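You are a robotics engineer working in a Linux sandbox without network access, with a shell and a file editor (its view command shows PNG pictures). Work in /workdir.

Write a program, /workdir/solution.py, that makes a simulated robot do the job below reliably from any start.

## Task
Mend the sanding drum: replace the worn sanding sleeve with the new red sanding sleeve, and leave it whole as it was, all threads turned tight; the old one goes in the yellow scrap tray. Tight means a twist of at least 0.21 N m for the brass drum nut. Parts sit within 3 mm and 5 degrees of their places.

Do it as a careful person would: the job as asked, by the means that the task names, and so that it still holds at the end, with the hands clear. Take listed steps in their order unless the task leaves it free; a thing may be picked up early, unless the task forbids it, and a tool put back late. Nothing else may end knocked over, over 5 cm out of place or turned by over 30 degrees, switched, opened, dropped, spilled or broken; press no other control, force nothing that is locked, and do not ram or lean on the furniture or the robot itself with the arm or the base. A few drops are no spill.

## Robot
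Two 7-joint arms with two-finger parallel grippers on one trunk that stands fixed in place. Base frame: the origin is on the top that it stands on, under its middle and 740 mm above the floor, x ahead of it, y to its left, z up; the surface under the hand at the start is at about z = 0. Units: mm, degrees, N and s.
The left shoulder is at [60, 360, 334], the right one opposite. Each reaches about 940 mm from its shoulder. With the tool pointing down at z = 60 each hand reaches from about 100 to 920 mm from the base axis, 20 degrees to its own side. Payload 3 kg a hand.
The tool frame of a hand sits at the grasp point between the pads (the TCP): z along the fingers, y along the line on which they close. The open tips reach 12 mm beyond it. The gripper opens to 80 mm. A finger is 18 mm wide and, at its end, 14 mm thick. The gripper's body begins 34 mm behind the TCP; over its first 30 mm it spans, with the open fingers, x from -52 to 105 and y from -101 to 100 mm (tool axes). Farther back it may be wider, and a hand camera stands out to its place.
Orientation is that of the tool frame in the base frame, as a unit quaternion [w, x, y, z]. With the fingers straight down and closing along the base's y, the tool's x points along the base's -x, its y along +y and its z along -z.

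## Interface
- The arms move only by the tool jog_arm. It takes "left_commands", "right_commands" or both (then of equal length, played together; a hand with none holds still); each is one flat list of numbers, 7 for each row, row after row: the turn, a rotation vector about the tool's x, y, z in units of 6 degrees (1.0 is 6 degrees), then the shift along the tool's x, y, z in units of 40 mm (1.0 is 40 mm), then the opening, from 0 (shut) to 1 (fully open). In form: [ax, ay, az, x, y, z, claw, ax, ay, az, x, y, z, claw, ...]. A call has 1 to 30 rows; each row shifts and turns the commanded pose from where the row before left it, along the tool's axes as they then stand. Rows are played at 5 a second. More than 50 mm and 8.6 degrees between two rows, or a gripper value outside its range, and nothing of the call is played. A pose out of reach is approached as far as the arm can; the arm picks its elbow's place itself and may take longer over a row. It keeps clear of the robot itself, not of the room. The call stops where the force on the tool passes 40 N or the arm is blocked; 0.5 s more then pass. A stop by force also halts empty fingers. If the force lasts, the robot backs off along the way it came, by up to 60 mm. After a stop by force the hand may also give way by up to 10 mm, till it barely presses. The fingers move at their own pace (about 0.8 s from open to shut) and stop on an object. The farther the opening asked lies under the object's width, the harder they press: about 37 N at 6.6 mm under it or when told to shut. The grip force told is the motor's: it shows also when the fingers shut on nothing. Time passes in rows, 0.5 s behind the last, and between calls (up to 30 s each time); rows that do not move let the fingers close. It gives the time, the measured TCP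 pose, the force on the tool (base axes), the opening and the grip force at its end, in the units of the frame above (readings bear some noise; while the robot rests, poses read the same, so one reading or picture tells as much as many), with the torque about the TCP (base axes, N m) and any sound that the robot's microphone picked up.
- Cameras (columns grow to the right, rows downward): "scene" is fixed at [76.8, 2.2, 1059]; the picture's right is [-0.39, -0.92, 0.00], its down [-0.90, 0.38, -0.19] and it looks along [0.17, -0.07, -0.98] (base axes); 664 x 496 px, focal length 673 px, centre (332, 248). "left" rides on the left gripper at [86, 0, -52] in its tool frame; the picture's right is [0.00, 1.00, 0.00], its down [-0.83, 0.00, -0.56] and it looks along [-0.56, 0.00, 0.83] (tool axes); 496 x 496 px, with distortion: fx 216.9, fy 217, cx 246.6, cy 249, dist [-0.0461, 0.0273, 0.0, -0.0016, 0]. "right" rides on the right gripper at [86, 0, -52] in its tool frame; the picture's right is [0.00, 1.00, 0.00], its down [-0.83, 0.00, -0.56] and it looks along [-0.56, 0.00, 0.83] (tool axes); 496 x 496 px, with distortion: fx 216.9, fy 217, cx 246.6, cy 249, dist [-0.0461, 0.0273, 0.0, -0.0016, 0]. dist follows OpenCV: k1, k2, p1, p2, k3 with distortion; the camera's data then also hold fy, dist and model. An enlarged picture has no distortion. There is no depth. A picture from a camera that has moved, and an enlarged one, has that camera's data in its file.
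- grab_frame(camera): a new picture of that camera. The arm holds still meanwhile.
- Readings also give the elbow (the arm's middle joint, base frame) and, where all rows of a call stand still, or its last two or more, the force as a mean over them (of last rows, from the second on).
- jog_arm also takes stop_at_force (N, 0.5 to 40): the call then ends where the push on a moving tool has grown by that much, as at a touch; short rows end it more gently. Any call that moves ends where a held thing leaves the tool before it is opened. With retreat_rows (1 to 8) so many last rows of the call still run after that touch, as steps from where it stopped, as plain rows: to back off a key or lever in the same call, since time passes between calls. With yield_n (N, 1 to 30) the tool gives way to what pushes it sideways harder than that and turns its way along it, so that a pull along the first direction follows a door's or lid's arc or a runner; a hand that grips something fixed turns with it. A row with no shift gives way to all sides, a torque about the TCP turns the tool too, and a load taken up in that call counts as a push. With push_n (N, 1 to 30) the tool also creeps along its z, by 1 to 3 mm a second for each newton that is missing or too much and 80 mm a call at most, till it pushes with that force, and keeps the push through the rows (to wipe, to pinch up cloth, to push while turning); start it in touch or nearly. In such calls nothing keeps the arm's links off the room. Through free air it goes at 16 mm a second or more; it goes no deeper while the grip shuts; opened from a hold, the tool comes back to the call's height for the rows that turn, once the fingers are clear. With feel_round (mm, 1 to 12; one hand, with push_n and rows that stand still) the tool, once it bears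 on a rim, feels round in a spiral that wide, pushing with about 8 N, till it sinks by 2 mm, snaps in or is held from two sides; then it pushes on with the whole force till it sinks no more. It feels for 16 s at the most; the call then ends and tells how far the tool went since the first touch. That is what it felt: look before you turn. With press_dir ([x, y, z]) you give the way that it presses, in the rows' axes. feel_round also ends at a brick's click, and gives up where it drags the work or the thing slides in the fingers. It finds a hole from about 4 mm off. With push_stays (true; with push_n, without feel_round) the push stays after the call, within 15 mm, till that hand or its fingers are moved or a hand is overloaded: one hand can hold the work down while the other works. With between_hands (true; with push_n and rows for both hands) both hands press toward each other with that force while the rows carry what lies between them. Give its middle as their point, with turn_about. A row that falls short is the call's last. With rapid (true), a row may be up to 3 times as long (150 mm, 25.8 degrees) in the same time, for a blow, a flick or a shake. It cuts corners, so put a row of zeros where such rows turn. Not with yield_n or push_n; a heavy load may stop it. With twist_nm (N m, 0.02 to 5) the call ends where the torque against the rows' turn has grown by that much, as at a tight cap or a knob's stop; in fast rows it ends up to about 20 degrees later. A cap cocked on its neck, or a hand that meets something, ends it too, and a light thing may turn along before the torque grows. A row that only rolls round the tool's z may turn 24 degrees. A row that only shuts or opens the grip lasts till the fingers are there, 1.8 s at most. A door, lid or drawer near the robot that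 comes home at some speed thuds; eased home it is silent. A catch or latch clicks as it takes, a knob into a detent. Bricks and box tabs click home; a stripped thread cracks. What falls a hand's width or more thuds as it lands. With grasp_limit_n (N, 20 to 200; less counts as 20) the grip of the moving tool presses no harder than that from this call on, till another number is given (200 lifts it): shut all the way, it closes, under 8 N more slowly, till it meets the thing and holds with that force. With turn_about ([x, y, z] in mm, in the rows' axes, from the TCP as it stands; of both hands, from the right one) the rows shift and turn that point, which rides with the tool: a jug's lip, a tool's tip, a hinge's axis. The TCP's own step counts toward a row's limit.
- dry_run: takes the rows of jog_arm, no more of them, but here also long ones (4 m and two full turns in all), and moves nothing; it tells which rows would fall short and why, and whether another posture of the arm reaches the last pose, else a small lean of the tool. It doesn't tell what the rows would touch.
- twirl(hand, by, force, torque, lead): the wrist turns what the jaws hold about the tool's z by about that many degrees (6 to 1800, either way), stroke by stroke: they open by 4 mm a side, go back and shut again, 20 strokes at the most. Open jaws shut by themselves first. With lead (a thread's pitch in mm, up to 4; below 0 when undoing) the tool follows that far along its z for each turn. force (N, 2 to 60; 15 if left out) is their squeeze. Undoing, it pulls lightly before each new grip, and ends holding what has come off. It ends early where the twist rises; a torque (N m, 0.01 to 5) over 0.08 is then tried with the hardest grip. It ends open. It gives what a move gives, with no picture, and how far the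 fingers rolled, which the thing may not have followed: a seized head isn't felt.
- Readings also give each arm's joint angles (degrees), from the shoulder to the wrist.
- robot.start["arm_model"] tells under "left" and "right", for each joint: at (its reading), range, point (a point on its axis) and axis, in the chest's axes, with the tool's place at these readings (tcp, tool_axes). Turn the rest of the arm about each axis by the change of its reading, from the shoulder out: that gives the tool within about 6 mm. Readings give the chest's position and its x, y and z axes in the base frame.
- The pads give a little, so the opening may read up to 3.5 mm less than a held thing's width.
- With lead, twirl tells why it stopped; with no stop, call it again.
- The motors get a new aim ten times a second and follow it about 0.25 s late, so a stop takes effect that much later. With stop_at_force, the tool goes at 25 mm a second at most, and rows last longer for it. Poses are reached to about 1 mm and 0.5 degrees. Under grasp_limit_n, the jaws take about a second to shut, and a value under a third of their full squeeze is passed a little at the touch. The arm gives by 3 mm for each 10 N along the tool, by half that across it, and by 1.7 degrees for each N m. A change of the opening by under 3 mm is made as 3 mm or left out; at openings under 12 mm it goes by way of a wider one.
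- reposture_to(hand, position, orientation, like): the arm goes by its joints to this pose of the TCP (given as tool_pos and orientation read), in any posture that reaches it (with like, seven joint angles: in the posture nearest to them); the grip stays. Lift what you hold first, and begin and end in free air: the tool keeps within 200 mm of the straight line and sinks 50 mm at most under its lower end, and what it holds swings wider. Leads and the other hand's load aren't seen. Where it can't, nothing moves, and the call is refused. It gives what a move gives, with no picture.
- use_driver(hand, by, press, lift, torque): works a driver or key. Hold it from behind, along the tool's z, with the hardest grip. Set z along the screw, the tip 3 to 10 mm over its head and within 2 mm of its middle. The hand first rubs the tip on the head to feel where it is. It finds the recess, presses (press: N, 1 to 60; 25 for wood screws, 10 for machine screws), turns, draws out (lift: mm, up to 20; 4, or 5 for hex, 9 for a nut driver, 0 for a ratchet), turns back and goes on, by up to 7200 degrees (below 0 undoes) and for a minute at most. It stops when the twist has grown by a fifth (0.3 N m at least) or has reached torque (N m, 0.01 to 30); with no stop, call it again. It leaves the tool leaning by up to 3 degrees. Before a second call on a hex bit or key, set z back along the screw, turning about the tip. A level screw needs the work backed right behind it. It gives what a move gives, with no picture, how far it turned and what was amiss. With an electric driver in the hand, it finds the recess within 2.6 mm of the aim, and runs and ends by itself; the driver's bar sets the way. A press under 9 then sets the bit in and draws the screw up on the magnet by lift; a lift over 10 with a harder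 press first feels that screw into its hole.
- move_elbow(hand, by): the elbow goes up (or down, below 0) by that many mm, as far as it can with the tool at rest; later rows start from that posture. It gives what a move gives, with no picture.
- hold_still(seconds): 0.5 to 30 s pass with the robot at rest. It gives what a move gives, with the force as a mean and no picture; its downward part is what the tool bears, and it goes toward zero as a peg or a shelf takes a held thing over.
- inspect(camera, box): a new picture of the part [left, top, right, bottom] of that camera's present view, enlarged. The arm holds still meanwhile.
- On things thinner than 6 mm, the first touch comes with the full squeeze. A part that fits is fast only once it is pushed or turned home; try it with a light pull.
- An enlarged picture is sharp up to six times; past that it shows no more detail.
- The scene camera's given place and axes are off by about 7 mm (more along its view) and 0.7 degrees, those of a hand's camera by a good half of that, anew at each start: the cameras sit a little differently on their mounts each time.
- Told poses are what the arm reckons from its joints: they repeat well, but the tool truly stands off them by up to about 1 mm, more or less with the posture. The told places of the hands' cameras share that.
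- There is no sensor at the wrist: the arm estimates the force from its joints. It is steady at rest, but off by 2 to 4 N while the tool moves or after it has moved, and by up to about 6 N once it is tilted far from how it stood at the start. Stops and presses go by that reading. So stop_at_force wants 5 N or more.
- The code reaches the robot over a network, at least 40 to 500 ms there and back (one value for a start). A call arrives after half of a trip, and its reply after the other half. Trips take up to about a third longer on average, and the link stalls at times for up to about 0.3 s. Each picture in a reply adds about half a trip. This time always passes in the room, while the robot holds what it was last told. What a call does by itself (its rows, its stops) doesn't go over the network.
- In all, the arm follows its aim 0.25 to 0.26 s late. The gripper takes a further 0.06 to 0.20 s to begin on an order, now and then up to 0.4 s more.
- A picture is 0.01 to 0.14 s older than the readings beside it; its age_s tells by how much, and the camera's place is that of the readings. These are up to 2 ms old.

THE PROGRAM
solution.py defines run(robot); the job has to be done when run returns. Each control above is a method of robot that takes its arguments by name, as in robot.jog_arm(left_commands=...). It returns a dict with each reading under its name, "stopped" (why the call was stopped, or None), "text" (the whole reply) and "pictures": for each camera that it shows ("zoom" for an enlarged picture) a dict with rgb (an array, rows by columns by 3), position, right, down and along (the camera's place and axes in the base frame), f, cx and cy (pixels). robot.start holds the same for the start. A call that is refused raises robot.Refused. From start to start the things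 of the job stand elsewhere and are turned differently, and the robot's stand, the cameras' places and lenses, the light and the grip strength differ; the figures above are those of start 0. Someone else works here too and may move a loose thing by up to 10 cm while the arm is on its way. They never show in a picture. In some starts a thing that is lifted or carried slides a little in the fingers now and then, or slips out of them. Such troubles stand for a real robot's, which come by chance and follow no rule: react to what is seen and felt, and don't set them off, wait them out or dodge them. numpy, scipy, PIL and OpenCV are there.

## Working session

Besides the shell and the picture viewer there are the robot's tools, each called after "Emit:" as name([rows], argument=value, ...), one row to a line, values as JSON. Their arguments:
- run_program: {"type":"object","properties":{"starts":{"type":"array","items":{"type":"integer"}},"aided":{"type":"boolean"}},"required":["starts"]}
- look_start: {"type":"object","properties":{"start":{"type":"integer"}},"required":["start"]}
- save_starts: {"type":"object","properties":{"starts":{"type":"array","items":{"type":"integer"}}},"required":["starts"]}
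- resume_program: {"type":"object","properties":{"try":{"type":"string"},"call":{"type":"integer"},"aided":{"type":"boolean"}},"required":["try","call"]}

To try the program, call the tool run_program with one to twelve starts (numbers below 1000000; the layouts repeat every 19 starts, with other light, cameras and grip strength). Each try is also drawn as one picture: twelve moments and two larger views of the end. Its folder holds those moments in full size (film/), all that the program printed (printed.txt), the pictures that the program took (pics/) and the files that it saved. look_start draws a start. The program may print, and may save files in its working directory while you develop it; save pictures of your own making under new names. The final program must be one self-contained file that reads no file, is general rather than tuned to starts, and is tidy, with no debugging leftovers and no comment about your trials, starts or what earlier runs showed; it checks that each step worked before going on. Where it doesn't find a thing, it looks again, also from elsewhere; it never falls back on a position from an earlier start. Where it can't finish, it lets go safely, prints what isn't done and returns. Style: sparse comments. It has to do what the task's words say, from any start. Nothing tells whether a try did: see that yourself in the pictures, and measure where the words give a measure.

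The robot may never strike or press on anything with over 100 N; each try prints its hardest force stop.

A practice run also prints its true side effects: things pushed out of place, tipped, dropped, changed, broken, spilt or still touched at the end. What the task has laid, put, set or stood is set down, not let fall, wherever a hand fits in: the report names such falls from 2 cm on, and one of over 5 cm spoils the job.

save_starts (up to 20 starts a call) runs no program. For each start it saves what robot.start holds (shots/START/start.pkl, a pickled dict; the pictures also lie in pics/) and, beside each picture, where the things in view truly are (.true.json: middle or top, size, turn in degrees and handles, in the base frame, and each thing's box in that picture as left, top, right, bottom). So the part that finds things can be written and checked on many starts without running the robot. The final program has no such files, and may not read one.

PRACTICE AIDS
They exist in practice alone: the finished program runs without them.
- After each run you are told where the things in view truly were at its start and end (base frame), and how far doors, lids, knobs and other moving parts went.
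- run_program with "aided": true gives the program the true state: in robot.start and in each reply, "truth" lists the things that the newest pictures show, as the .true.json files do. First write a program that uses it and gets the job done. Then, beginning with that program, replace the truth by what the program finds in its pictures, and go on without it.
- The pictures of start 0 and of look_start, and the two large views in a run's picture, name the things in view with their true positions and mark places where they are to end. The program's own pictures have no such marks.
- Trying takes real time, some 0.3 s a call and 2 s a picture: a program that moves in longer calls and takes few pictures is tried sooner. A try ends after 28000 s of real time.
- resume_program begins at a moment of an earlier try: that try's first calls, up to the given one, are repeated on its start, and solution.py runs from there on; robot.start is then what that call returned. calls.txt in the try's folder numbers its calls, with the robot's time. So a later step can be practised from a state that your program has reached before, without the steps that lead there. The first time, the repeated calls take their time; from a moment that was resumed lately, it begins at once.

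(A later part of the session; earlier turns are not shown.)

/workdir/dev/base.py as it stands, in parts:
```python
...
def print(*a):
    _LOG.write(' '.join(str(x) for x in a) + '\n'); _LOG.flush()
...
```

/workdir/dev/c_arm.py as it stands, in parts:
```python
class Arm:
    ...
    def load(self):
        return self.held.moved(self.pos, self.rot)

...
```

```bash
cd /workdir; sed -n 1,340p dev/d_job.py
```

```text
SURE = 0.62  # the share of an outline from which a fit is believed
STANDOFF = 45.0


@dataclass
class Grasp:
    rot: np.ndarray
    axis: np.ndarray  # of the gripped end of the part, in the tool frame
    depth: float
    width: float
    opening: float

    def on(self, part, pose):
        planned = self.rot @ self.axis
        end = pose if pose.axis @ planned > 0 else pose.reversed(part)
        return end.top - end.axis * self.depth, swing(planned, end.axis) @ self.rot


class Worker:
    """Moves the arms about the bench and finds things on it."""

    def __init__(self, robot):
        state = dict(robot.start)
        self.arms = [Arm(robot, side, state) for side in ("left", "right")]
        self.bench = Bench()
        self.last_seen = {}

    def other(self, arm):
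        return self.arms[arm is self.arms[0]]

    def handiest(self, place):
        return sorted(self.arms, key=lambda arm: abs(arm.reach(place) - 490))

    def route(self, arm, pos, rot, then=()):
        """A way over the drum to a pose that the arm can follow, or None."""
        start, start_rot = arm.aim
        carried = np.vstack([HAND_BODY, *finger_boxes(80)] + ([material(arm.part, arm.held)] if arm.part else []))
        height = STUD_Z + 22 - min((carried @ r[2]).min() for _, r in arm.between([arm.aim, (pos, rot)], 1000, 20))
        rise, over = (at(start, max(start[2], height)), start_rot), (at(pos, max(pos[2], height)), rot)
        hub, unwound = at((310, 0), max(height, 230)), down(arm.easy_yaw(start))
        for middle in ([], [(rise[0], unwound)], [(hub, start_rot), (hub, rot)]):
            route = [rise, *middle, over, (pos, rot)]
            clear = not self.bench.mapped or all(self.bench.hand_gap(p, r, arm.width, arm.part) > -8
                                                 for p, r in arm.between(route, 60, 30)[1:])
            if clear and arm.can_follow([*route, *then]):
                return route
        return None

    def travel(self, arm, route):
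        if not route:
            raise Trouble(f"the {arm.side} arm has no way to where it is needed")
        stopped = arm.follow(route, 30 if arm.part else 45)
        if stopped or not arm.is_at(*route[-1]):
            raise Trouble(f"the {arm.side} arm was held up on its way")

    def go(self, arm, pos, rot):
        self.rest(self.other(arm))
        self.travel(arm, self.route(arm, pos, rot))

    def rest(self, arm):
        pos, rot = np.array([470.0, 360 * arm.sign, 400]), down(0)
        if arm.is_at(pos, rot):
            return
        try:
            self.travel(arm, self.route(arm, pos, rot))
        except Slipped:
            raise
        except Trouble:
            arm.move(at(arm.pos, max(arm.pos[2], 280)), step=10, stop_at_force=15)
            arm.reposture(pos, rot)

    def tour(self, arms, near=None):
        """Wide pictures from one viewpoint after another."""
        stops = []
        if near is not None:
            pos = at((np.clip(near[0], 240, 360), near[1]), 300)
            stops += [(arms[0], pos, arms[0].easy_yaw(pos) + offset) for offset in (0, 100, -100)]
        stops += [(arm, (260, 35 + 165 * arm.sign, 400), 0) for arm in arms]
        stops += [(arm, (310, -60 * arm.sign, 380), -90 * arm.sign) for arm in arms]
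        stops += [(arm, (380, 170 * arm.sign, 400), -170 * arm.sign) for arm in arms]
        for arm, pos, yaw in stops:
            self.rest(self.other(arm))
            route = self.route(arm, np.array(pos, float), down(yaw))
            if route:
                self.travel(arm, route)
                yield arm, arm.wide()

    def survey(self):
        bench, views = self.bench, []
        for arm, view in self.tour(self.arms):
            views.append(view)
            bench.board = find_board(views)
            bench.tray = bench.tray or find_tray([view])
            if bench.drum is None:
                self.spot_drum(arm, view)
            for part in (RED, BLUE):
                if part not in bench.loose and len(views) > 1:
                    self.spot(arm, view, part)
            if len(views) > 1 and bench.board and bench.tray and bench.drum is not None and RED in bench.loose:
                bench.vice_yaw = vice_yaw(views, bench.drum)
                return
        raise Trouble("the board, the drum, the tray or the red sleeve is not to be seen")

    def spot_drum(self, arm, view):
        shape = self.bench.drum_shape()
        for place in candidates(shape, view, [upright((0, 0), STUD_Z)], 5):
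            close = arm.zoom(place, 75)
            seen = search(shape, close, along_sight(upright(place, STUD_Z), close, (-10, 0, 10)), 20, "xyz")
            if seen.share > SURE and abs(seen.pose.top[2] - STUD_Z) < 20:
                self.bench.drum = seen.pose.top[:2]
                return True
        return False

    def spot(self, arm, view, part):
        """Looks closely at the likely places in a wide picture, however the part may lie there."""
        bench, sightings, examined = self.bench, [], []

        def examine(place, floors, span):
            close = arm.zoom(place, part.radius + span + 22)
            guesses = []
            for axis in axes_for(part, 15 if part.reversible else 20):
                for floor in floors:
                    height = resting(part, place, axis, floor).middle(part)[2]
                    guesses.append(resting(part, close.on_plane(close.project(place), height), axis, floor))
            seen = search(part, close, guesses, span, tries=10)
            if seen.share > SURE and bench.could_hold(part, seen.pose):
                sightings.append(seen)
            return any(s.share > 0.8 for s in sightings)

        def places():
            for axes in ([UP], axes_for(part, 30)):
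                for place in candidates(part, view, [resting(part, (0, 0), axis, 10) for axis in axes], 3):
                    if all(distance(place[:2], other[:2]) > 15 for other in examined):
                        examined.append(place)
                        yield place, (10, 40), 18
                if bench.mapped and axes[-1] is UP:
                    yield at(bench.drum, 125), (60, 90, 111, 130), 35

        any(examine(*place) for place in places())
        if sightings:
            self.note(part, max(sightings, key=lambda s: s.share).pose)
        return bool(sightings)

    def note(self, part, pose):
        self.bench.loose[part] = pose.reversed(part) if part.reversible and pose.tilt > 90 else pose
        self.last_seen[part] = pose.top

    def find(self, part):
        near = self.last_seen[part]
        self.bench.loose.pop(part, None)
        if not any(self.spot(arm, view, part) for arm, view in self.tour(self.handiest(near), near)):
            raise Trouble(f"the {part.name} is not to be found")

    def look(self, arm, part, pose):
        """Measures a loose part near where it is expected; None if it is not there."""
        view = arm.zoom(pose.middle(part), part.radius + 28)
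        seen = search(part, view, along_sight(pose, view, (-8, 0, 8)), 14)
        if seen.share < SURE:
            return None
        pose, floor = seen.pose, self.bench.floor(seen.pose.top)
        if min(pose.tilt, 180 - pose.tilt) < 4 and abs(lowest(part, pose) - floor) < 4:
            level = resting(part, pose.middle(part), UP * np.sign(pose.axis[2]), floor)
            pose = fit(part, level, view, "xy", (2, 1, 0.6))
        self.note(part, pose)
        return pose

    def look_at_drum(self, arm):
        """Measures the drum anew; False if it had been moved."""
        bench = self.bench
        before = bench.drum
        view = arm.zoom(at(before, 105), 65)
        if arm.part:
            view.cover(material(arm.part, arm.load))
        seen = search(bench.drum_shape(), view, [upright(before, STUD_Z)], 12, "xy")
        if seen.share > SURE:
            bench.drum = seen.pose.top[:2]
            return distance(before, bench.drum) < 3
        for looker, view in self.tour([arm], before):
            if self.spot_drum(looker, view):
                bench.vice_yaw = vice_yaw([view], bench.drum)
                return False
        raise Trouble("the drum is not to be found")

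    def look_at_tray(self, arm):
        for _ in range(4):
            before = self.bench.tray
            rot = down(arm.easy_yaw(before.middle))
            self.go(arm, at(before.middle, 260) - 45 * rot[:, 0], rot)
            tray = find_tray([arm.wide()]) or next(filter(None, (find_tray([v]) for _, v in self.tour([arm]))), None)
            if not tray:
                break
            self.bench.tray = tray
            if distance(tray.middle, before.middle) < 7:
                return
        raise Trouble("the tray is not to be found")

    def calibrate(self, arm):
        """Finds how the hand's camera really sits, from views round the drum."""
        shape, sightings = self.bench.drum_shape(), []
        for offset, aside, z in ((0, 70, 215), (-90, 0, 185), (90, 0, 185), (90, -30, 270)):
            for _ in range(3):
                drum = self.bench.drum
                rot = down(arm.easy_yaw(drum) + offset)
                self.go(arm, at(drum, z) - aside * rot[:, 0], rot)
                view = arm.zoom(at(drum, 105), 75)
                seen = search(shape, view, along_sight(upright(drum, STUD_Z), view, (-14, -7, 0, 7, 14)), 25, "xyz")
                if seen.share > SURE:
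                    sightings.append((view, seen.pose))
                    break
                sightings.clear()
                any(self.spot_drum(arm, wide) for _, wide in self.tour([arm], drum))
        if len(sightings) < 4:
            return False
        arm.mount, self.bench.drum = calibrate(arm.mount, shape, sightings)
        return all(judge(shape, upright(self.bench.drum, STUD_Z), view).share > SURE for view, _ in sightings)


class Mender(Worker):
    """Picks parts up, puts them where they belong and checks that they got there."""

    def grasps(self, arm, part, pose, inverted, pitch):
        """Grasps at this pitch to the part's axis, each with its room, the best first."""
        found = []
        for end in (pose, pose.reversed(part)) if part.reversible else (pose.reversed(part) if inverted else pose,):
            width = 2 * (part.radius if inverted else part.cylinders[0][0])
            depth = part.height - 13.5 if inverted else part.grip_depth
            depth += 7 * math.sin(math.radians(pitch)) ** 2 * part.reversible
            frame = turn([0, 0, math.degrees(math.atan2(end.axis[1], end.axis[0]))]) @ turn([0, end.tilt, 0])
            for spin, lean in product(range(0, 360, 15), {pitch, -pitch}):
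                rot = frame @ down(spin) @ turn([0, lean, 0])
                wrist = arm.wrist_turn(end.top, rot)
                if rot[2, 2] > -0.5 or wrist > 150:
                    continue
                options = []
                for back in (0, 2, 4, 6):
                    pos = end.top - end.axis * (depth - back)
                    if part_gap(np.vstack(finger_boxes(width + 3)) @ rot.T + pos, part, pose) < 0.6:
                        continue
                    for slack in (22, 10):
                        room = min(self.bench.hand_gap(pos - out * rot[:, 2], rot, width + slack, part)
                                   for out in (0, STANDOFF))
                        cost = wrist / 30 + 2 * back - min(room, 12) - slack / 3
                        options.append((cost, room, Grasp(rot, rot.T @ end.axis, depth - back, width, width + slack)))
                    if options[-1][1] > -99:
                        break
                found += sorted(options, key=lambda o: (o[1] < 1.5, o[0]))[:1]
        return [option[1:] for option in sorted(found, key=lambda o: o[0])]

    def plan_grasp(self, part, pose, arms, blocked):
        ways = [(False, pitch) for pitch in range(0, 91, 15)] + [(True, 0), (True, 15), (True, 30)] * (not part.reversible)
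        for (least, most), way, arm in product(((1.5, math.inf), (-8, 1.5)), ways, arms):
            if not 300 < arm.reach(pose.top) < 850:
                continue
            for room, grasp in self.grasps(arm, part, pose, *way):
                if not least <= room < most or any(np.linalg.norm(rotvec(r.T @ grasp.rot)) < 35 for r in blocked):
                    continue
                pos, rot = grasp.on(part, pose)
                self.rest(self.other(arm))
                route = self.route(arm, pos - STANDOFF * rot[:, 2], rot, [(pos, rot), (pos + 90 * UP, rot)])
                if route:
                    return arm, grasp, route
        raise Trouble(f"no hand can get at the {part.name}")

    def recheck(self, arm, part, pose):
        """The part's pose if it is still about where it was, else None."""
        if part in self.bench.mounted:
            return self.bench.pose(part) if self.look_at_drum(arm) else None
        seen = self.look(arm, part, pose)
        if seen is None:
            del self.bench.loose[part]
        elif distance(seen.middle(part), pose.middle(part)) < 6 and angle(seen.axis, pose.axis) < 8:
            return seen
        return None

    def close_in(self, arm, part, pose, grasp):
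        """Takes the open fingers the last stretch to the part; False if something is in the way."""
        pos, rot = grasp.on(part, pose)
        arm.move(pos - 36 * rot[:, 2], rot)
        arm.move(pos, rot, step=4, stop_at_force=8)
        if distance(arm.pos, pos) > 2.5:
            arm.move(pos, rot, step=2, stop_at_force=10)
        return distance(arm.pos, pos) <= 2.5

    def grip(self, arm, part, pose, grasp):
        """Shuts the fingers; lightly on the new sleeve, which is soft and has to stay nearly round."""
        for opening in (grasp.width - 5, grasp.width - 8) if part is RED else (0, 0):
            arm.jaws(opening, grasp_limit_n=22 if part.reversible else 200)
            if arm.squeeze > 7:
                break
        if arm.squeeze <= 7 or not -7 < arm.width - grasp.width < 3:
            return False
        end = pose.reversed(part) if part.reversible and pose.axis @ arm.rot @ grasp.axis < 0 else pose
        arm.part, arm.held = part, end.seen_from(arm.pos, arm.rot)
        return True

    def take(self, part, prefer=None):
        bench, blocked = self.bench, []
        for _ in range(8):
            if part not in bench.mounted and part not in bench.loose:
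                self.find(part)
            pose = bench.pose(part)
            arms = sorted(self.handiest(pose.top), key=lambda a: a is not prefer)
            arm, grasp, route = self.plan_grasp(part, pose, arms, blocked)
            arm.opening = grasp.opening
            self.travel(arm, route)
            pose = self.recheck(arm, part, pose)
            if pose is None:
                continue
            if not self.close_in(arm, part, pose, grasp):
                blocked.append(grasp.rot)
            elif self.grip(arm, part, pose, grasp):
                bench.loose.pop(part, None)
                return arm
            self.let_go(arm, grasp.opening)
        raise Trouble(f"the {part.name} could not be gripped")

    def let_go(self, arm, opening=None):
        arm.release(opening or arm.width + 16)
        arm.shift(-STANDOFF * arm.aim[1][:, 2], step=15)

    def check_grip(self, arm):
        """Measures how the held part sits in the fingers now."""
        part, pose = arm.part, arm.load
        view = arm.zoom(pose.middle(part) - 5 * UP, part.radius + 24)
        arm.feel_grip()
        if part is RED:
            view.squash(pose, arm.rot[:, 1], max(0, 1 - (arm.width + arm.squeeze / 20) / (2 * part.radius)))
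        guesses = [Pose(pose.top - slide * UP, pose.axis) for slide in (0, 5, 10, 15, -5, -10)]
        guesses += [arm.held.moved(arm.pos, arm.rot @ turn([0, tilt, 0])) for tilt in (-25, -12, 12, 25)]
        seen = search(part, view, guesses, 5, tries=5)
        held = seen.pose.seen_from(arm.pos, arm.rot)
        between_pads = abs(held.middle(part)[1]) < 5 and part_gap(np.vstack(finger_boxes(arm.width)), part, held) < 3
        if seen.share > 0.5 and between_pads and held.axis @ arm.held.axis > 0:
            arm.held = held

    def lift(self, arm):
        part, bench = arm.part, self.bench
        if part is NUT and distance(arm.load.top[:2], bench.drum) < 10 and arm.load.tilt < 15:
            self.unscrew(arm)
        if part in bench.mounted:
```

```bash
cd /workdir; sed -n 341,680p dev/d_job.py
```

```text
            bench.mounted.remove(part)
        if arm.shift(25 * UP, step=5, stop_at_force=20):
            self.note(part, arm.load)
            self.let_go(arm)
            raise Trouble(f"the {part.name} is caught")

    def unscrew(self, arm):
        for attempt in range(8):
            start = arm.aim[0]
            if attempt or NUT not in self.bench.mounted:
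                if not arm.shift(6 * UP, step=1.5, stop_at_force=8):
                    return
                arm.move(start)
            arm.twirl(-1080, 1.0)
            arm.jaws(0, grasp_limit_n=200)
            self.bench.drum = arm.pos[:2]
        self.let_go(arm)
        raise Trouble("the nut does not come off")

    def placings(self, arm, part, held, rot, spots):
        """Hand poses that set a held part level on one of the spots, the best first."""
        bench, axis = self.bench, rot @ held.axis
        level = UP * np.sign(axis[2]) if abs(axis[2]) > 0.7 else unit(axis * [1, 1, 0])
        rot = swing(axis, level) @ rot
        opening = min(2 * part.cylinders[0][0] + 16, 80)
        drop = (np.vstack([material(part, held), *finger_boxes(opening)]) @ rot[2]).min()
        options = []
        for spot in spots:
            floor = bench.floor(spot)
            room = bench.gap(material(part, resting(part, spot, level, floor), count=8), part)
            if room < 5 or not 330 < arm.reach(spot) < 700:
                continue
            path = np.linspace(at(bench.drum, 60), at(spot, 60), 12)
            over_things = sum(part_gap(path, other, pose) < 35 for other, pose in bench.loose.items() if other.reversible)
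            for spin in range(0, 360, 30):
                spun = turn([0, 0, spin]) @ rot
                pos = at(spot - (spun @ held.middle(part))[:2], floor + 0.8 - drop)
                gap, wrist = bench.hand_gap(pos, spun, opening, part), arm.wrist_turn(pos, spun)
                if gap > 3 and wrist < 140:
                    cost = distance(spot, bench.drum) / 30 + wrist / 60 + 10 * over_things - min(gap, room, 25)
                    options.append((cost, spot, pos, spun))
        return sorted(options, key=lambda option: option[0])

    def lower(self, arm, floor):
        """Lowers the hand till it touches; True if the held part is then on the floor."""
        self.check_grip(arm)
        for force in (6, 10):
            points = np.vstack([material(arm.part, arm.held), *finger_boxes(arm.width)])
            air = arm.pos[2] + (points @ arm.rot[2]).min() - floor
            if air < 6 or not arm.shift((4 - air) * UP, step=4, stop_at_force=force):
                arm.shift(-7 * UP, step=1, stop_at_force=force)
            self.check_grip(arm)
            if lowest(arm.part, arm.load) < floor + 5:
                return True
        return False

    def set_down(self, arm, spots):
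        part, bench = arm.part, self.bench
        for _ in range(3):
            self.check_grip(arm)
            for _, spot, pos, rot in self.placings(arm, part, arm.held, arm.rot, spots)[:40]:
                route = self.route(arm, pos + 55 * UP, rot, [(pos, rot)])
                if route:
                    break
            else:
                break
            self.travel(arm, route)
            if self.lower(arm, bench.floor(spot)):
                pose = arm.load
                self.note(part, pose)
                self.let_go(arm)
                if self.look(arm, part, pose) is None:
                    self.find(part)
                return
            arm.shift(55 * UP, step=15)
            spots = [other for other in spots if distance(other, spot) > 20]
        raise Trouble(f"there is no room to set the {part.name} down")

    def board_spots(self):
        board = self.bench.board
        grid = MAP_GRID[::9, ::9].reshape(-1, 2)
        return list(grid[(board.outside(grid) < -38) & (self.bench.tray.outside(grid) > 20)])

    def park(self, arm):
        self.set_down(arm, self.board_spots())

    def scrap(self, arm):
        self.look_at_tray(arm)
        tray = self.bench.tray
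        self.set_down(arm, [tray.middle + step for step in ((0, 0), (22, 0), (-22, 0), (0, 22), (0, -22))])
        self.look_at_tray(arm)
        if not self.is_scrapped():
            raise Trouble("the worn sleeve is not in the tray")

    def is_scrapped(self):
        pose = self.bench.loose.get(WORN)
        return bool(pose) and self.bench.tray.outside(pose.middle(WORN)) < -25 and lowest(WORN, pose) < TRAY_FLOOR_Z + 8

    def over_stud(self, arm, yaw, bottom):
        """The hand's pose that has the held part upright on the drum's axis, its bottom at that height."""
        rot = down(yaw) @ swing(arm.held.axis, -UP)
        return at(self.bench.drum, bottom) - rot @ arm.held.reversed(arm.part).top, rot

    def line_up(self, arm):
        """Brings the held part over the stud; gives the yaw for that."""
        part, bench = arm.part, self.bench
        for _ in range(4):
            easy = arm.easy_yaw(bench.drum)
            yaw = np.clip(arm.split(arm.pos, arm.rot)[1], easy - 60, easy + 60)
            height = STUD_Z + 24 + material(part, arm.held)[:, 2].max()
            self.go(arm, at(bench.drum, max(height, 195)) - 70 * down(yaw)[:, 0], down(yaw))
            if self.look_at_drum(arm):
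                break
        else:
            raise Trouble("the drum does not stand still")
        self.check_grip(arm)
        for offset in (0, 30, -30, 60, -60, 90, -90, 120, -120, 150, -150, 180):
            seat = self.over_stud(arm, yaw + offset, part.seat_z - part.height + 10)
            if bench.hand_gap(*seat, arm.width + 16) > 1 and arm.wrist_turn(*seat) < 140:
                route = self.route(arm, *self.over_stud(arm, yaw + offset, STUD_Z + 22), [seat])
                if route:
                    self.travel(arm, route)
                    return yaw + offset
        raise Trouble(f"the {part.name} cannot be brought over the drum")

    def install(self, arm):
        part, bench = arm.part, self.bench
        self.check_grip(arm)
        if arm.held.axis[2] > 0.5:
            arm = self.hand_over(arm)
        entry = CORE_Z if part is RED else STUD_Z
        for miss in ((0, 0), (0, 0), (1, 0), (-1, 0), (0, 1), (0, -1)):
            yaw = self.line_up(arm)
            self.check_grip(arm)
            bench.drum = bench.drum + miss
            arm.move(*self.over_stud(arm, yaw, STUD_Z + 17))
            for force in (7, 14) if part is RED else (7,):
                if not arm.move(*self.over_stud(arm, yaw, entry - 7), step=2, stop_at_force=force):
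                    break
            self.check_grip(arm)
            bottom = arm.load.reversed(part).top
            if bottom[2] < entry - 3.5 and distance(bottom[:2], bench.drum) < 4:
                break
            arm.shift(20 * UP, step=5)
        else:
            raise Trouble(f"the {part.name} does not go onto the drum")
        rest = 5 if part is NUT else bottom[2] - (part.seat_z - part.height) + 1
        while rest > 0 and bench.hand_gap(arm.pos - rest * UP, arm.rot, arm.width + 4) < 2:
            rest -= 1
        arm.shift(-rest * UP, step=3, stop_at_force=15 if part is RED else 8)
        self.let_go(arm, arm.width + 22)
        self.last_seen[part] = at(bench.drum, part.seat_z)
        low, high = (-2, 13) if part is NUT else (-2, 2)
        if not low < self.height_on_drum(arm, part) - part.seat_z < high:
            raise Trouble(f"the {part.name} does not sit in its place")
        if part is NUT:
            self.tighten(arm)
        del bench.loose[part]
        bench.mounted.append(part)

    def height_on_drum(self, arm, part):
        """The height of a part's top if it sits square on the drum's axis."""
        drum = self.bench.drum
        self.go(arm, at(drum, 185), down(arm.easy_yaw(drum)))
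        pose = self.look(arm, part, upright(drum, part.seat_z + 4 * (part is NUT)))
        if pose is None:
            self.bench.loose.pop(part, None)
        return pose.top[2] if pose and distance(pose.top[:2], drum) < 10 and pose.tilt < 5 else math.inf

    def hand_over(self, giver):
        """Turns an upturned part over by passing it to the other hand, palm to palm."""
        taker, part = self.other(giver), giver.part
        width = 2 * part.cylinders[0][0]
        self.rest(taker)
        for x, yaw, quarter in product((420, 360, 480), (0, 90, -90, 180), (90, -90)):
            facing = turn([-90 * giver.sign, 0, 0]) @ down(yaw)
            place, rot = np.array([x, 0.0, 310]), facing @ swing(giver.held.axis, UP)
            grasp = Grasp(facing @ turn([180, 0, 0]) @ turn([0, 0, quarter]), -UP, part.grip_depth, width, width + 22)
            pos, turned = grasp.on(part, giver.held.moved(place, rot))
            offer = self.route(giver, place, rot)
            fetch = offer and self.route(taker, pos - 2 * STANDOFF * turned[:, 2], turned, [(pos, turned)])
            if fetch:
                break
        else:
            raise Trouble(f"the hands cannot meet to turn the {part.name} over")
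        self.travel(giver, offer)
        taker.opening = grasp.opening
        self.travel(taker, fetch)
        self.check_grip(giver)
        taken = self.close_in(taker, part, giver.load, grasp) and self.grip(taker, part, giver.load, grasp)
        leaver = giver if taken else taker
        self.let_go(leaver)
        leaver.shift(-STANDOFF * leaver.aim[1][:, 2])
        self.rest(leaver)
        if not taken:
            raise Trouble(f"the {part.name} could not be passed to the other hand")
        self.check_grip(taker)
        return taker

    def tighten(self, arm):
        """Runs the nut down lightly and draws it tight only once it is seen to be home."""
        bench, tight = self.bench, False
        grasp = Grasp(arm.aim[1], -UP, NUT.grip_depth, 2 * NUT.radius, 50)
        arm.opening = grasp.opening
        if self.close_in(arm, NUT, Pose(bench.loose[NUT].top, UP), grasp):
            for turns in range(2, 19, 2):
                stiff = "rose to the torque" in arm.twirl(720, SEATING_NM)
                bench.drum = arm.pos[:2]
                if stiff or turns > THREAD_TURNS:
                    pose = self.look(arm, NUT, upright(bench.drum, NUT.seat_z + 2))
                    torque = TIGHTENING_NM * (1 if turns < THREAD_TURNS + 6 else 0.75)
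                    home = pose and pose.top[2] < NUT.seat_z + 2.5
                    tight = home and self.wrench(arm, torque) and self.wrench(arm, torque)
                    if tight:
                        break
        self.let_go(arm, grasp.opening)
        if abs(self.height_on_drum(arm, NUT) - NUT.seat_z) > 2.5 or not tight:
            raise Trouble("the nut did not run home on its thread")

    def wrench(self, arm, torque):
        """A slow quarter turn with the hardest grip; True if the nut withstood that torque."""
        pos = at(self.bench.drum, NUT.seat_z - NUT.grip_depth)
        arm.jaws(46)
        arm.move(pos, down(arm.easy_yaw(pos) + 45))
        arm.jaws(0, grasp_limit_n=200)
        stopped = arm.move(pos, down(arm.easy_yaw(pos) - 44), swivel=3, twist_nm=torque)
        return arm.width > 25 and "torque grew" in (stopped or "")

    def transfer(self, part, put, prefer=None):
        """Takes a part and puts it in its new place, picking it up again if it gets away."""
        for attempt in range(6, -1, -1):
            try:
                arm = self.take(part, prefer)
                self.lift(arm)
                return put(arm)
            except Slipped:
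                self.after_slip()
                if put == self.park and self.lies_aside(part):
                    return None
            except Trouble:
                self.empty_hands()
                if not attempt:
                    raise
        raise Trouble(f"the {part.name} keeps slipping away")

    def after_slip(self):
        for arm in self.arms:
            if arm.part:
                self.last_seen[arm.part] = arm.pos
                if arm.part in self.bench.mounted:
                    self.bench.mounted.remove(arm.part)
                arm.release(60 + 20 * arm.part.reversible)
                arm.call("hold_still", seconds=2)

    def lies_aside(self, part):
        self.find(part)
        place = self.bench.loose[part].top
        return place[2] < 70 and self.bench.tray.outside(place) > 20

    def empty_hands(self):
        for arm in self.arms:
            try:
                if arm.part:
                    try:
                        self.park(arm)
                    except Slipped:
                        raise
                    except Trouble:
                        self.rest(arm)
                        self.park(arm)
            except Slipped:
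                self.after_slip()

    def parker(self, part):
        """The arm that has the best place to put the part aside."""
        held = Pose(np.array([0, 0, -part.grip_depth]), -UP)
        costs = [min([option[0] for option in self.placings(arm, part, held, down(0), self.board_spots())], default=99)
                 + 4 * (arm.pos[2] > 350) for arm in self.arms]
        return self.arms[int(np.argmin(costs))]

    def prepare(self):
        self.survey()
        for arm in reversed(self.arms):
            if not (self.calibrate(arm) or self.calibrate(arm)):
                raise Trouble(f"the {arm.side} camera gives no steady view of the drum")

    def scrap_worn_sleeve(self):
        self.transfer(WORN, self.scrap, self.handiest(self.bench.tray.middle)[0])

    def review(self):
        """A last look at the tray and the drum."""
        bench = self.bench
        arm = self.handiest(bench.tray.middle)[0]
        self.look_at_tray(arm)
        if self.look(arm, WORN, bench.loose[WORN]) is None:
            self.find(WORN)
        if not self.is_scrapped():
            self.scrap_worn_sleeve()
        if not any(self.spot_drum(looker, view) for looker, view in self.tour(self.handiest(bench.drum), bench.drum)):
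            raise Trouble("the drum does not look whole")

    def steps(self):
        return [("find the parts", self.prepare),
                ("take the nut off", lambda: self.transfer(NUT, self.park, self.parker(NUT))),
                ("take the washer off", lambda: self.transfer(WASHER, self.park, self.parker(WASHER))),
                ("put the worn sleeve in the tray", self.scrap_worn_sleeve),
                ("fit the red sleeve", lambda: self.transfer(RED, self.install)),
                ("fit the washer", lambda: self.transfer(WASHER, self.install)),
                ("fit and tighten the nut", lambda: self.transfer(NUT, self.install)),
                ("check the work", self.review)]

    def withdraw(self):
        """Lets go of anything still held, where it is borne, and takes the hands clear."""
        for arm in self.arms:
            with suppress(Trouble, arm.robot.Refused):
                if arm.part:
                    arm.move(at(arm.pos, 0), step=2, stop_at_force=6)
                    self.let_go(arm)
            arm.part = None
            with suppress(Trouble, arm.robot.Refused):
                self.rest(arm)


def run(robot):
    mender = Mender(robot)
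    steps = mender.steps()
    try:
        while steps:
            steps[0][1]()
            steps.pop(0)
        print("The drum has its red sleeve, the nut is tight and the worn sleeve is in the tray.")
    except (Trouble, robot.Refused) as trouble:
        print(f"Stopped: {trouble}. Not done: {', '.join(name for name, _ in steps)}.")
        with suppress(Trouble, robot.Refused):
            mender.empty_hands()
    mender.withdraw()
```

```bash
cd /workdir; cat dev/build.sh dev/hook2.py dev/hook_drop.py dev/sm.sh dev/lg.sh dev/ed.py; ls; ls runs 2>/dev/null | tail -5
```

```text
#!/bin/bash
cd /workdir; cat dev/a_base.py dev/b_vision.py dev/c_arm.py dev/d_job.py "$@" > solution.py; python3 -c "import ast;ast.parse(open('solution.py').read())" && wc -l solution.py


import pickle, time, traceback, sys
np.set_printoptions(precision=1, suppress=True, linewidth=200)
_LOG = open('log.txt', 'w')
DATA, TRUTH, CUR = [], {}, {'depth': 0}
NAMES = {'nut': 'brass drum nut', 'washer': 'drum washer', 'worn sleeve': 'worn sanding sleeve', 'red sleeve': 'new red sanding sleeve', 'blue sleeve': 'blue sanding sleeve'}
def log(*a):
    _LOG.write(' '.join(str(np.round(x, 1) + 0) if isinstance(x, np.ndarray) else f'{x:.2f}' if isinstance(x, float) else str(x) for x in a) + '\n'); _LOG.flush()
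def note_truth(r):
    for x in r.get('truth') or []:
        if 'centre' in x: TRUTH[x['name']] = x
def brief():
    return ' '.join(f"{k}{[int(v) for v in TRUTH[n]['centre']]}t{TRUTH[n]['tilt']}".replace(' ', '') for k, n in zip('NWOR', NAMES.values()) if n in TRUTH)
_call = Arm.call
def call(self, name, **args):
    r = _call(self, name, **args)
    note_truth(r); CUR['n'] = CUR.get('n', 0) + 1
    extra = {k: v for k, v in args.items() if 'commands' not in k and k != 'hand'}
    hard = [l for l in r['text'].split('\n') if l.startswith('stops so far')]
    if hard and hard != CUR.get('hard'): CUR['hard'] = hard; log('  HARD', hard[0])
    lines = [l for l in r['text'].split('\n') if l and not l.startswith(('left', 'right', 'chest', 'time', 'stops so far', 'strokes'))]
    if name == 'inspect':
        pic = dict(r['pictures']['zoom'])
        pic['rgb'] = cv2.imencode('.jpg', pic['rgb'], [cv2.IMWRITE_JPEG_QUALITY, 97])[1]
        tag = '<'.join(f.name for f in traceback.extract_stack()[-2:-7:-1] if f.name not in ('picture', 'wrapped', 'call', '<genexpr>'))
        DATA.append(dict(side=self.side, pos=self.pos, rot=self.rot, pic=pic, truth=dict(TRUTH), width=self.width, tag=tag, eye=self.mount and (self.mount.eye, self.mount.axes)))
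    else:
        log(f"  @{self.state['time']:.0f}", self.side[0], name[:5], *[f'{k[:9]}={v}' for k, v in extra.items()], 'p', self.pos, 'F', np.array(self.reading('force')), 'w', self.width, 'ff', self.reading('finger_force'), brief(), '|'.join(lines).replace('the force on the tool changed by as much as was asked for', 'touch')[:90 if name != 'twirl' else 300])
    return r
Arm.call = call
_follow = Arm.follow
def follow(self, poses, step=45.0, **o):
    s = _follow(self, poses, step, **o)
    if not s: CUR.setdefault('land', []).append(self.pos - poses[-1][0])
    return s
Arm.follow = follow
_can = Arm.can_follow
def can_follow(self, poses):
    ok = _can(self, poses); CUR['dry'] = CUR.get('dry', 0) + 1
    return ok
Arm.can_follow = can_follow
_search = search
def search(part, view, guesses, span, free='xyzab', tries=4):
    s = _search(part, view, guesses, span, free, tries)
    t = TRUTH.get(NAMES.get(part.name))
    err = ['err', s.pose.middle(part) - t['centre'], 'truetilt', t['tilt']] if t else []
    DATA[-1].setdefault('fits', []).append((part.name, part.cylinders, part.bores, s.pose.top, s.pose.axis, s.share, [(g.top, g.axis) for g in guesses], span, free, tries))
    log('  S', len(DATA) - 1, traceback.extract_stack()[-2].name, part.name, 'share', float(s.share), 'top', s.pose.top, 'tilt', round(s.pose.tilt, 1), *err)
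    return s
def trace(name):
    f = getattr(Mender, name)
    def wrapped(self, *a, **k):
        log('>', name, *[getattr(x, 'name', getattr(x, 'side', '')) for x in a[:2]], 'n', CUR.get('n'), 'dry', CUR.get('dry'))
        try: r = f(self, *a, **k)
        except Exception as e:
            if not getattr(e, 'told', 0): log('!', name, type(e).__name__, e); e.told = 1
            raise
        if name == 'calibrate': log('  CAL', r, a[0].mount.eye, self.bench.drum, brief())
        if name == 'plan_grasp': log('  PLAN', r[0].side, 'lean/yaw', *r[0].split(r[2][-1][0], r[1].rot), 'axis', r[1].axis, 'depth', float(r[1].depth), 'open', r[1].opening, 'route', len(r[2]))
        return r
    setattr(Mender, name, wrapped)
for _n in ('survey', 'calibrate', 'transfer', 'find', 'plan_grasp', 'lift', 'set_down', 'install', 'line_up', 'hand_over', 'tighten', 'after_slip', 'look_at_tray'): trace(_n)
_run = run
def run(robot):
    note_truth(robot.start)
    try: _run(robot)
    except Exception:
        log('! CRASH', traceback.format_exc()); print(traceback.format_exc()[-600:])
    finally:
        log('LAND', np.std(CUR.get('land', [[0, 0, 0]]), 0) * 10, 'x0.1mm; cpu', time.process_time(), 'pics', len(DATA))
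        pickle.dump(DATA, open('data.pkl', 'wb'))


import random
RNG = random.Random()
DROPS = {}
_travel = Worker.travel
def travel(self, arm, route):
    part = arm.part
    caller = [f.name for f in traceback.extract_stack()]
    phase = 'park' if 'park' in caller else 'on'
    key = part and (part.name, phase)
    if part and route and key not in DROPS and 'hand_over' not in caller and len(DROPS) < DROP_MAX and RNG.random() < DROP_P.get(part.name, 0):
        poses = arm.between([arm.aim, *route], 30, 7.5)
        if len(poses) > 3:
            DROPS[key] = 1
            k = RNG.randrange(1, len(poses) - 1)
            if k > 6: arm.follow(poses[1:k - 4], 31); poses = [arm.aim] + poses[k - 4:]; k = 5
            rows = np.reshape(arm.commands(poses[:k + 4])[arm.side + '_commands'], (-1, 7))
            rows[k - 1:, 6] = min(1, (arm.width + 14) / 80)
            log('  DROP', part.name, 'at', poses[k][0].round())
            arm.call('jog_arm', **{arm.side + '_commands': [float(v) for v in rows.ravel()]})
            arm.aim = arm.pos, arm.rot
            arm.jaws(arm.opening); arm.feel_grip()
    return _travel(self, arm, route)
Worker.travel = travel
_run2 = run
def run(robot):
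    RNG.seed(str(robot.start['left_tool_pos']) + str(robot.start['left_force']) + DROP_SEED)
    _run2(robot)
#!/bin/bash
# summary of runs: sm.sh 016
for r in /workdir/runs/$1_start*; do echo "== $(basename $r): $(tail -2 $r/printed.txt | sed "s/The drum has.*/OK/" | cut -c1-90 | paste -sd" ")"; grep -E "^!|^> (find|hand_over)|HARD|DROP" $r/log.txt | cut -c1-${2:-90} | awk '{printf "%s; ", $0} END {print ""}' | sed -e 's/ n [0-9]* dry [0-9]*//g' -e 's/  */ /g' | cut -c1-${3:-700}; done
#!/bin/bash
# lg.sh run pattern lines keep(part letter)
k=${4:-N}
awk -v p="$2" '$0 ~ p {f=1} f' /workdir/runs/$1/log.txt | head -${3:-30} | python3 -c "
import sys,re
for l in sys.stdin:
    l=re.sub(r' [%s]\[[-0-9,]*\]t\d+' % ''.join(c for c in 'NWOR' if c not in '$k'), '', l.rstrip())
    print(re.sub(r' +', ' ', l).replace('[ ','[').replace('jog_a ','').replace('stop_at_f','s').replace('stopped in row','row')[:150])"
A, B, C, D = ['/workdir/dev/' + n for n in ('a_base.py', 'b_vision.py', 'c_arm.py', 'd_job.py')]
def sub(path, old, new):
    s = open(path).read()
    assert s.count(old) == 1, (s.count(old), path, old[:70])
    open(path, 'w').write(s.replace(old, new))
def swap(path, start, end, new):
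    s = open(path).read()
    assert s.count(start) == 1, (s.count(start), start)
    i = s.index(start); j = s.index(end, i + 1) if end else len(s)
    open(path, 'w').write(s[:i] + new + s[j:])
dev
pics
runs
shots
solution.py
start0
021_start24
021_start25
021_start3
021_start8
021_start9
```

```bash
cd /workdir; python3 - <<'E'
import json,glob
for s in range(19):
    f=glob.glob(f'shots/{s}/pics/*scene*.true.json')
    t=json.load(open(f[0]))
    things = t if isinstance(t,list) else t.get('things',t)
    if s==0: print(json.dumps(things)[:1500])
    out=[]
    for x in things:
        c=x.get('centre') or x.get('middle') or x.get('top')
        out.append(f"{x['name'][:12]}({c[0]:.0f},{c[1]:.0f})")
    print(s,' '.join(out))
E
dev/sm.sh 021 110 900
```

```text
[{"name": "sanding drum", "centre": [319.0, -49.0, 77.0], "size": [182.0, 100.0, 129.0], "yaw": -74.0, "tilt": 0, "foot_top_z": [12.0, 141.0], "box": [242, 153, 364, 266]}, {"name": "new red sanding sleeve", "centre": [198.0, -227.0, 37.0], "size": [54.0, 54.0, 50.0], "yaw": 91.0, "tilt": 0, "foot_top_z": [12.0, 62.0], "box": [422, 212, 463, 253]}, {"name": "drum washer", "centre": [316.0, -39.0, 117.0], "size": [54.0, 54.0, 12.0], "yaw": -74.0, "tilt": 0, "foot_top_z": [111.0, 123.0], "box": [279, 178, 317, 215]}, {"name": "brass drum nut", "centre": [316.0, -39.0, 131.0], "size": [30.0, 30.0, 17.0], "yaw": -74.0, "tilt": 0, "foot_top_z": [123.0, 140.0], "box": [286, 181, 308, 204]}, {"name": "worn sanding sleeve", "centre": [316.0, -39.0, 85.0], "size": [54.0, 54.0, 50.0], "yaw": -74.0, "tilt": 0, "foot_top_z": [60.0, 110.0], "box": [281, 199, 317, 222]}, {"name": "yellow scrap tray", "top": [310.0, 205.0, 16.0], "size": [114.0, 114.0], "yaw": -90.0}, {"name": "sanding drum leaflet", "centre": [581.0, 60.0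, 133.0], "size": [420.0, 193.0, 265.0], "yaw": -83.0, "tilt": 0, "foot_top_z": [0.0, 265.0], "box": [13, 0, 326, 199]}, {"name": "blue sanding sleeve", "centre": [350.0, -270.0, 37.0], "size": [54.0, 54.0, 50.0], "yaw": -90.0, "tilt": 0, "foot_top_z": [12.0, 62.0], "box": [410, 114, 448, 157]}, {"name": "yellow scrap tray", "centre": [310.0, 205.0, 27.0], "size": [130.0, 130.0, 30.0], "yaw": -90.0, "tilt": 0, "foot_top_z": [12.0, 42.0], "box": [101, 218, 208, 324]}]
0 sanding drum(319,-49) new red sand(198,-227) drum washer(316,-39) brass drum n(316,-39) worn sanding(316,-39) yellow scrap(310,205) sanding drum(581,60) blue sanding(350,-270) yellow scrap(310,205)
1 sanding drum(302,-120) new red sand(175,22) drum washer(303,-109) brass drum n(303,-109) worn sanding(303,-109) yellow scrap(260,205) sanding drum(530,71) blue sanding(300,-270)
2 sanding drum(332,-27) drum washer(335,-16) brass drum n(335,-16) worn sanding(335,-16) yellow scrap(310,205) sanding drum(580,-4) blue sanding(350,-270) yellow scrap(310,205) sanding drum(310,-20)
3 sanding drum(320,-64) new red sand(176,-122) drum washer(315,-54) brass drum n(315,-54) worn sanding(315,-54) yellow scrap(310,205) sanding drum(566,36) blue sanding(350,-270) yellow scrap(310,205)
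4 sanding drum(339,1) new red sand(289,-176) drum washer(342,12) brass drum n(342,12) worn sanding(342,12) yellow scrap(310,205) sanding drum(567,119) blue sanding(350,-270)
5 sanding drum(272,34) new red sand(273,-181) drum washer(271,45) brass drum n(271,45) worn sanding(271,45) yellow scrap(310,205) sanding drum(563,-17)
6 sanding drum(236,44) new red sand(236,-129) drum washer(241,54) brass drum n(241,54) worn sanding(241,54) yellow scrap(260,255) sanding drum(533,109) yellow scrap(260,255)
7 sanding drum(286,-111) new red sand(151,-250) drum washer(283,-100) brass drum n(283,-100) worn sanding(283,-100) blue sanding(300,-320) sanding drum(538,-144)
8 sanding drum(262,48) new red sand(126,-147) drum washer(260,59) brass drum n(260,59) worn sanding(260,59) yellow scrap(260,255) sanding drum(501,66)
9 sanding drum(240,45) new red sand(176,-184) drum washer(243,55) brass drum n(243,55) worn sanding(243,55) yellow scrap(259,252) sanding drum(524,-61) yellow scrap(259,252)
10 sanding drum(275,-20) new red sand(149,-235) drum washer(276,-9) brass drum n(276,-9) worn sanding(276,-9) yellow scrap(260,205) sanding drum(536,-49) blue sanding(300,-270)
11 sanding drum(337,69) drum washer(337,80) brass drum n(337,80) worn sanding(337,80) yellow scrap(310,255) sanding drum(588,73) blue sanding(350,-220) sanding drum(310,30)
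12 sanding drum(328,-40) new red sand(174,-246) drum washer(320,-32) brass drum n(320,-32) worn sanding(320,-32) yellow scrap(310,205) sanding drum(574,-66) blue sanding(350,-270) yellow scrap(310,205)
13 sanding drum(253,-46) new red sand(187,-237) drum washer(251,-35) brass drum n(251,-35) worn sanding(251,-35) sanding drum(535,-123) blue sanding(311,-265)
14 sanding drum(254,-109) new red sand(124,-182) drum washer(251,-98) brass drum n(251,-98) worn sanding(251,-98) yellow scrap(260,155) sanding drum(515,-62)
15 sanding drum(336,-43) new red sand(225,-126) drum washer(336,-32) brass drum n(336,-32) worn sanding(336,-32) yellow scrap(308,176) sanding drum(590,-114) blue sanding(359,-298) yellow scrap(308,176)
16 sanding drum(326,-123) new red sand(208,-67) drum washer(328,-113) brass drum n(328,-113) worn sanding(328,-113) yellow scrap(310,105) sanding drum(581,-17) blue sanding(350,-370) yellow scrap(310,105) sanding drum(310,-120)
17 sanding drum(326,-40) new red sand(177,-243) drum washer(322,-29) brass drum n(322,-29) worn sanding(322,-29) yellow scrap(310,205) blue sanding(350,-270) sanding drum(565,-60)
18 sanding drum(268,19) new red sand(268,-159) drum washer(269,30) brass drum n(269,30) worn sanding(269,30) yellow scrap(310,205) sanding drum(577,-96) blue sanding(350,-270)
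== 021_start10: OK further 6.0 deg ff 42.2
 DROP nut at [ 186. -146. 176.]; ! set_down Slipped the nut slipped out of the fingers; > find nut; DROP washer at [ 294. -164. 178.]; ! set_down Slipped the washer slipped out of the fingers; > find washer; DROP washer at [ 281. -141. 183.]; ! line_up Slipped the washer slipped out of the fingers; > find washer; 
== 021_start12: OK further 6.0 deg ff 33.6
 DROP washer at [330. 88. 130.]; ! set_down Slipped the washer slipped out of the fingers; > find washer; DROP worn sleeve at [296. 220. 255.]; ! look_at_tray Slipped the worn sleeve slipped out of the fingers; > find worn sleeve; DROP red sleeve at [280. -90. 218.]; ! line_up Slipped the red sleeve slipped out of the fingers; > find red sleeve; 
== 021_start14: Stopped: the red sleeve is not to be found. Not done: fit the red sleeve, fit the washer, 
 DROP nut at [258. 52. 175.]; ! set_down Slipped the nut slipped out of the fingers; > find nut; DROP red sleeve at [ 200. -146. 216.]; ! line_up Slipped the red sleeve slipped out of the fingers; > find red sleeve; ! find Trouble the red sleeve is not to be found; > find red sleeve; ! find Trouble the red sleeve is not to be found; > find red sleeve; ! find Trouble the red sleeve is not to be found; > find red sleeve; ! find Trouble the red sleeve is not to be found; > find red sleeve; ! find Trouble the red sleeve is not to be found; > find red sleeve; ! find Trouble the red sleeve is not to be found; 
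== 021_start16: Stopped: no hand can get at the red sleeve. Not done: fit the red sleeve, fit the washer, 
 DROP washer at [ 276. -272. 155.]; ! set_down Slipped the washer slipped out of the fingers; > find washer; DROP red sleeve at [ 267. -147. 213.]; ! line_up Slipped the red sleeve slipped out of the fingers; > find red sleeve; ! plan_grasp Trouble no hand can get at the red sleeve; ! plan_grasp Trouble no hand can get at the red sleeve; ! plan_grasp Trouble no hand can get at the red sleeve; ! plan_grasp Trouble no hand can get at the red sleeve; ! plan_grasp Trouble no hand can get at the red sleeve; ! plan_grasp Trouble no hand can get at the red sleeve; 
== 021_start2: OK further 3.0 deg ff 38.4
 DROP worn sleeve at [321. 70. 229.]; ! look_at_tray Slipped the worn sleeve slipped out of the fingers; > find worn sleeve; ! set_down Trouble there is no room to set the worn sleeve down; ! set_down Trouble there is no room to set the worn sleeve down; > find washer; DROP nut at [334. -16. 177.]; ! line_up Slipped the nut slipped out of the fingers; > find nut; > hand_over right; ! hand_over Trouble the hands cannot meet to turn the nut over; > hand_over right; 
== 021_start24: Stopped: the red sleeve is not to be found. Not done: fit the red sleeve, fit the washer, 
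 DROP washer at [366. -20. 131.]; ! set_down Slipped the washer slipped out of the fingers; > find washer; DROP worn sleeve at [279. 130. 234.]; ! look_at_tray Slipped the worn sleeve slipped out of the fingers; > find worn sleeve; > find red sleeve; DROP red sleeve at [229. -11. 213.]; ! line_up Slipped the red sleeve slipped out of the fingers; > find red sleeve; ! find Trouble the red sleeve is not to be found; > find red sleeve; ! find Trouble the red sleeve is not to be found; > find red sleeve; ! find Trouble the red sleeve is not to be found; > find red sleeve; ! find Trouble the red sleeve is not to be found; > find red sleeve; ! find Trouble the red sleeve is not to be found; > find red sleeve; ! find Trouble the red sleeve is not to be found; 
== 021_start25: OK further 3.0 deg ff 37.7
 DROP red sleeve at [224. -80. 212.]; ! line_up Slipped the red sleeve slipped out of the fingers; > find red sleeve; DROP washer at [173. 35. 195.]; ! line_up Slipped the washer slipped out of the fingers; > find washer; DROP nut at [311. -26. 186.]; ! line_up Slipped the nut slipped out of the fingers; > find nut; 
== 021_start3: OK further 3.0 deg ff 38.5
 DROP red sleeve at [ 252. -116. 217.]; ! line_up Slipped the red sleeve slipped out of the fingers; > find red sleeve; DROP washer at [315. -53. 178.]; ! line_up Slipped the washer slipped out of the fingers; > find washer; > find nut; HARD stops so far: 1, the hardest at 40 N; DROP nut at [ 282. -181. 178.]; ! line_up Slipped the nut slipped out of the fingers; > find nut; 
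== 021_start8: Stopped: no hand can get at the nut. Not done: fit and tighten the nut, check the work.
 DROP nut at [255. 40. 179.]; ! set_down Slipped the nut slipped out of the fingers; > find nut; DROP washer at [289. -83. 178.]; ! set_down Slipped the washer slipped out of the fingers; > find washer; ! look_at_tray Trouble the right arm has no way to where it is needed; ! look_at_tray Trouble the right arm has no way to where it is needed; DROP worn sleeve at [186. -42. 215.]; ! set_down Slipped the worn sleeve slipped out of the fingers; > find worn sleeve; ! plan_grasp Trouble no hand can get at the nut; ! plan_grasp Trouble no hand can get at the nut; ! plan_grasp Trouble no hand can get at the nut; ! plan_grasp Trouble no hand can get at the nut; ! plan_grasp Trouble no hand can get at the nut; ! plan_grasp Trouble no hand can get at the nut; ! plan_grasp Trouble no hand can get at the nut; 
== 021_start9: Stopped: the right arm has no way to where it is needed. Not done: put the worn sleeve in 
 DROP nut at [242. 55. 181.]; ! set_down Slipped the nut slipped out of the fingers; > find nut; DROP washer at [243. 55. 179.]; ! set_down Slipped the washer slipped out of the fingers; > find washer; ! look_at_tray Trouble the right arm has no way to where it is needed; ! look_at_tray Trouble the right arm has no way to where it is needed; ! look_at_tray Trouble the right arm has no way to where it is needed; ! look_at_tray Trouble the right arm has no way to where it is needed; DROP worn sleeve at [ 327. -129. 168.]; ! set_down Slipped the worn sleeve slipped out of the fingers; > find worn sleeve; ! look_at_tray Trouble the right arm has no way to where it is needed; ! look_at_tray Trouble the right arm has no way to where it is needed; ! look_at_tray Trouble the right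 arm has no way to where it is needed; 
```

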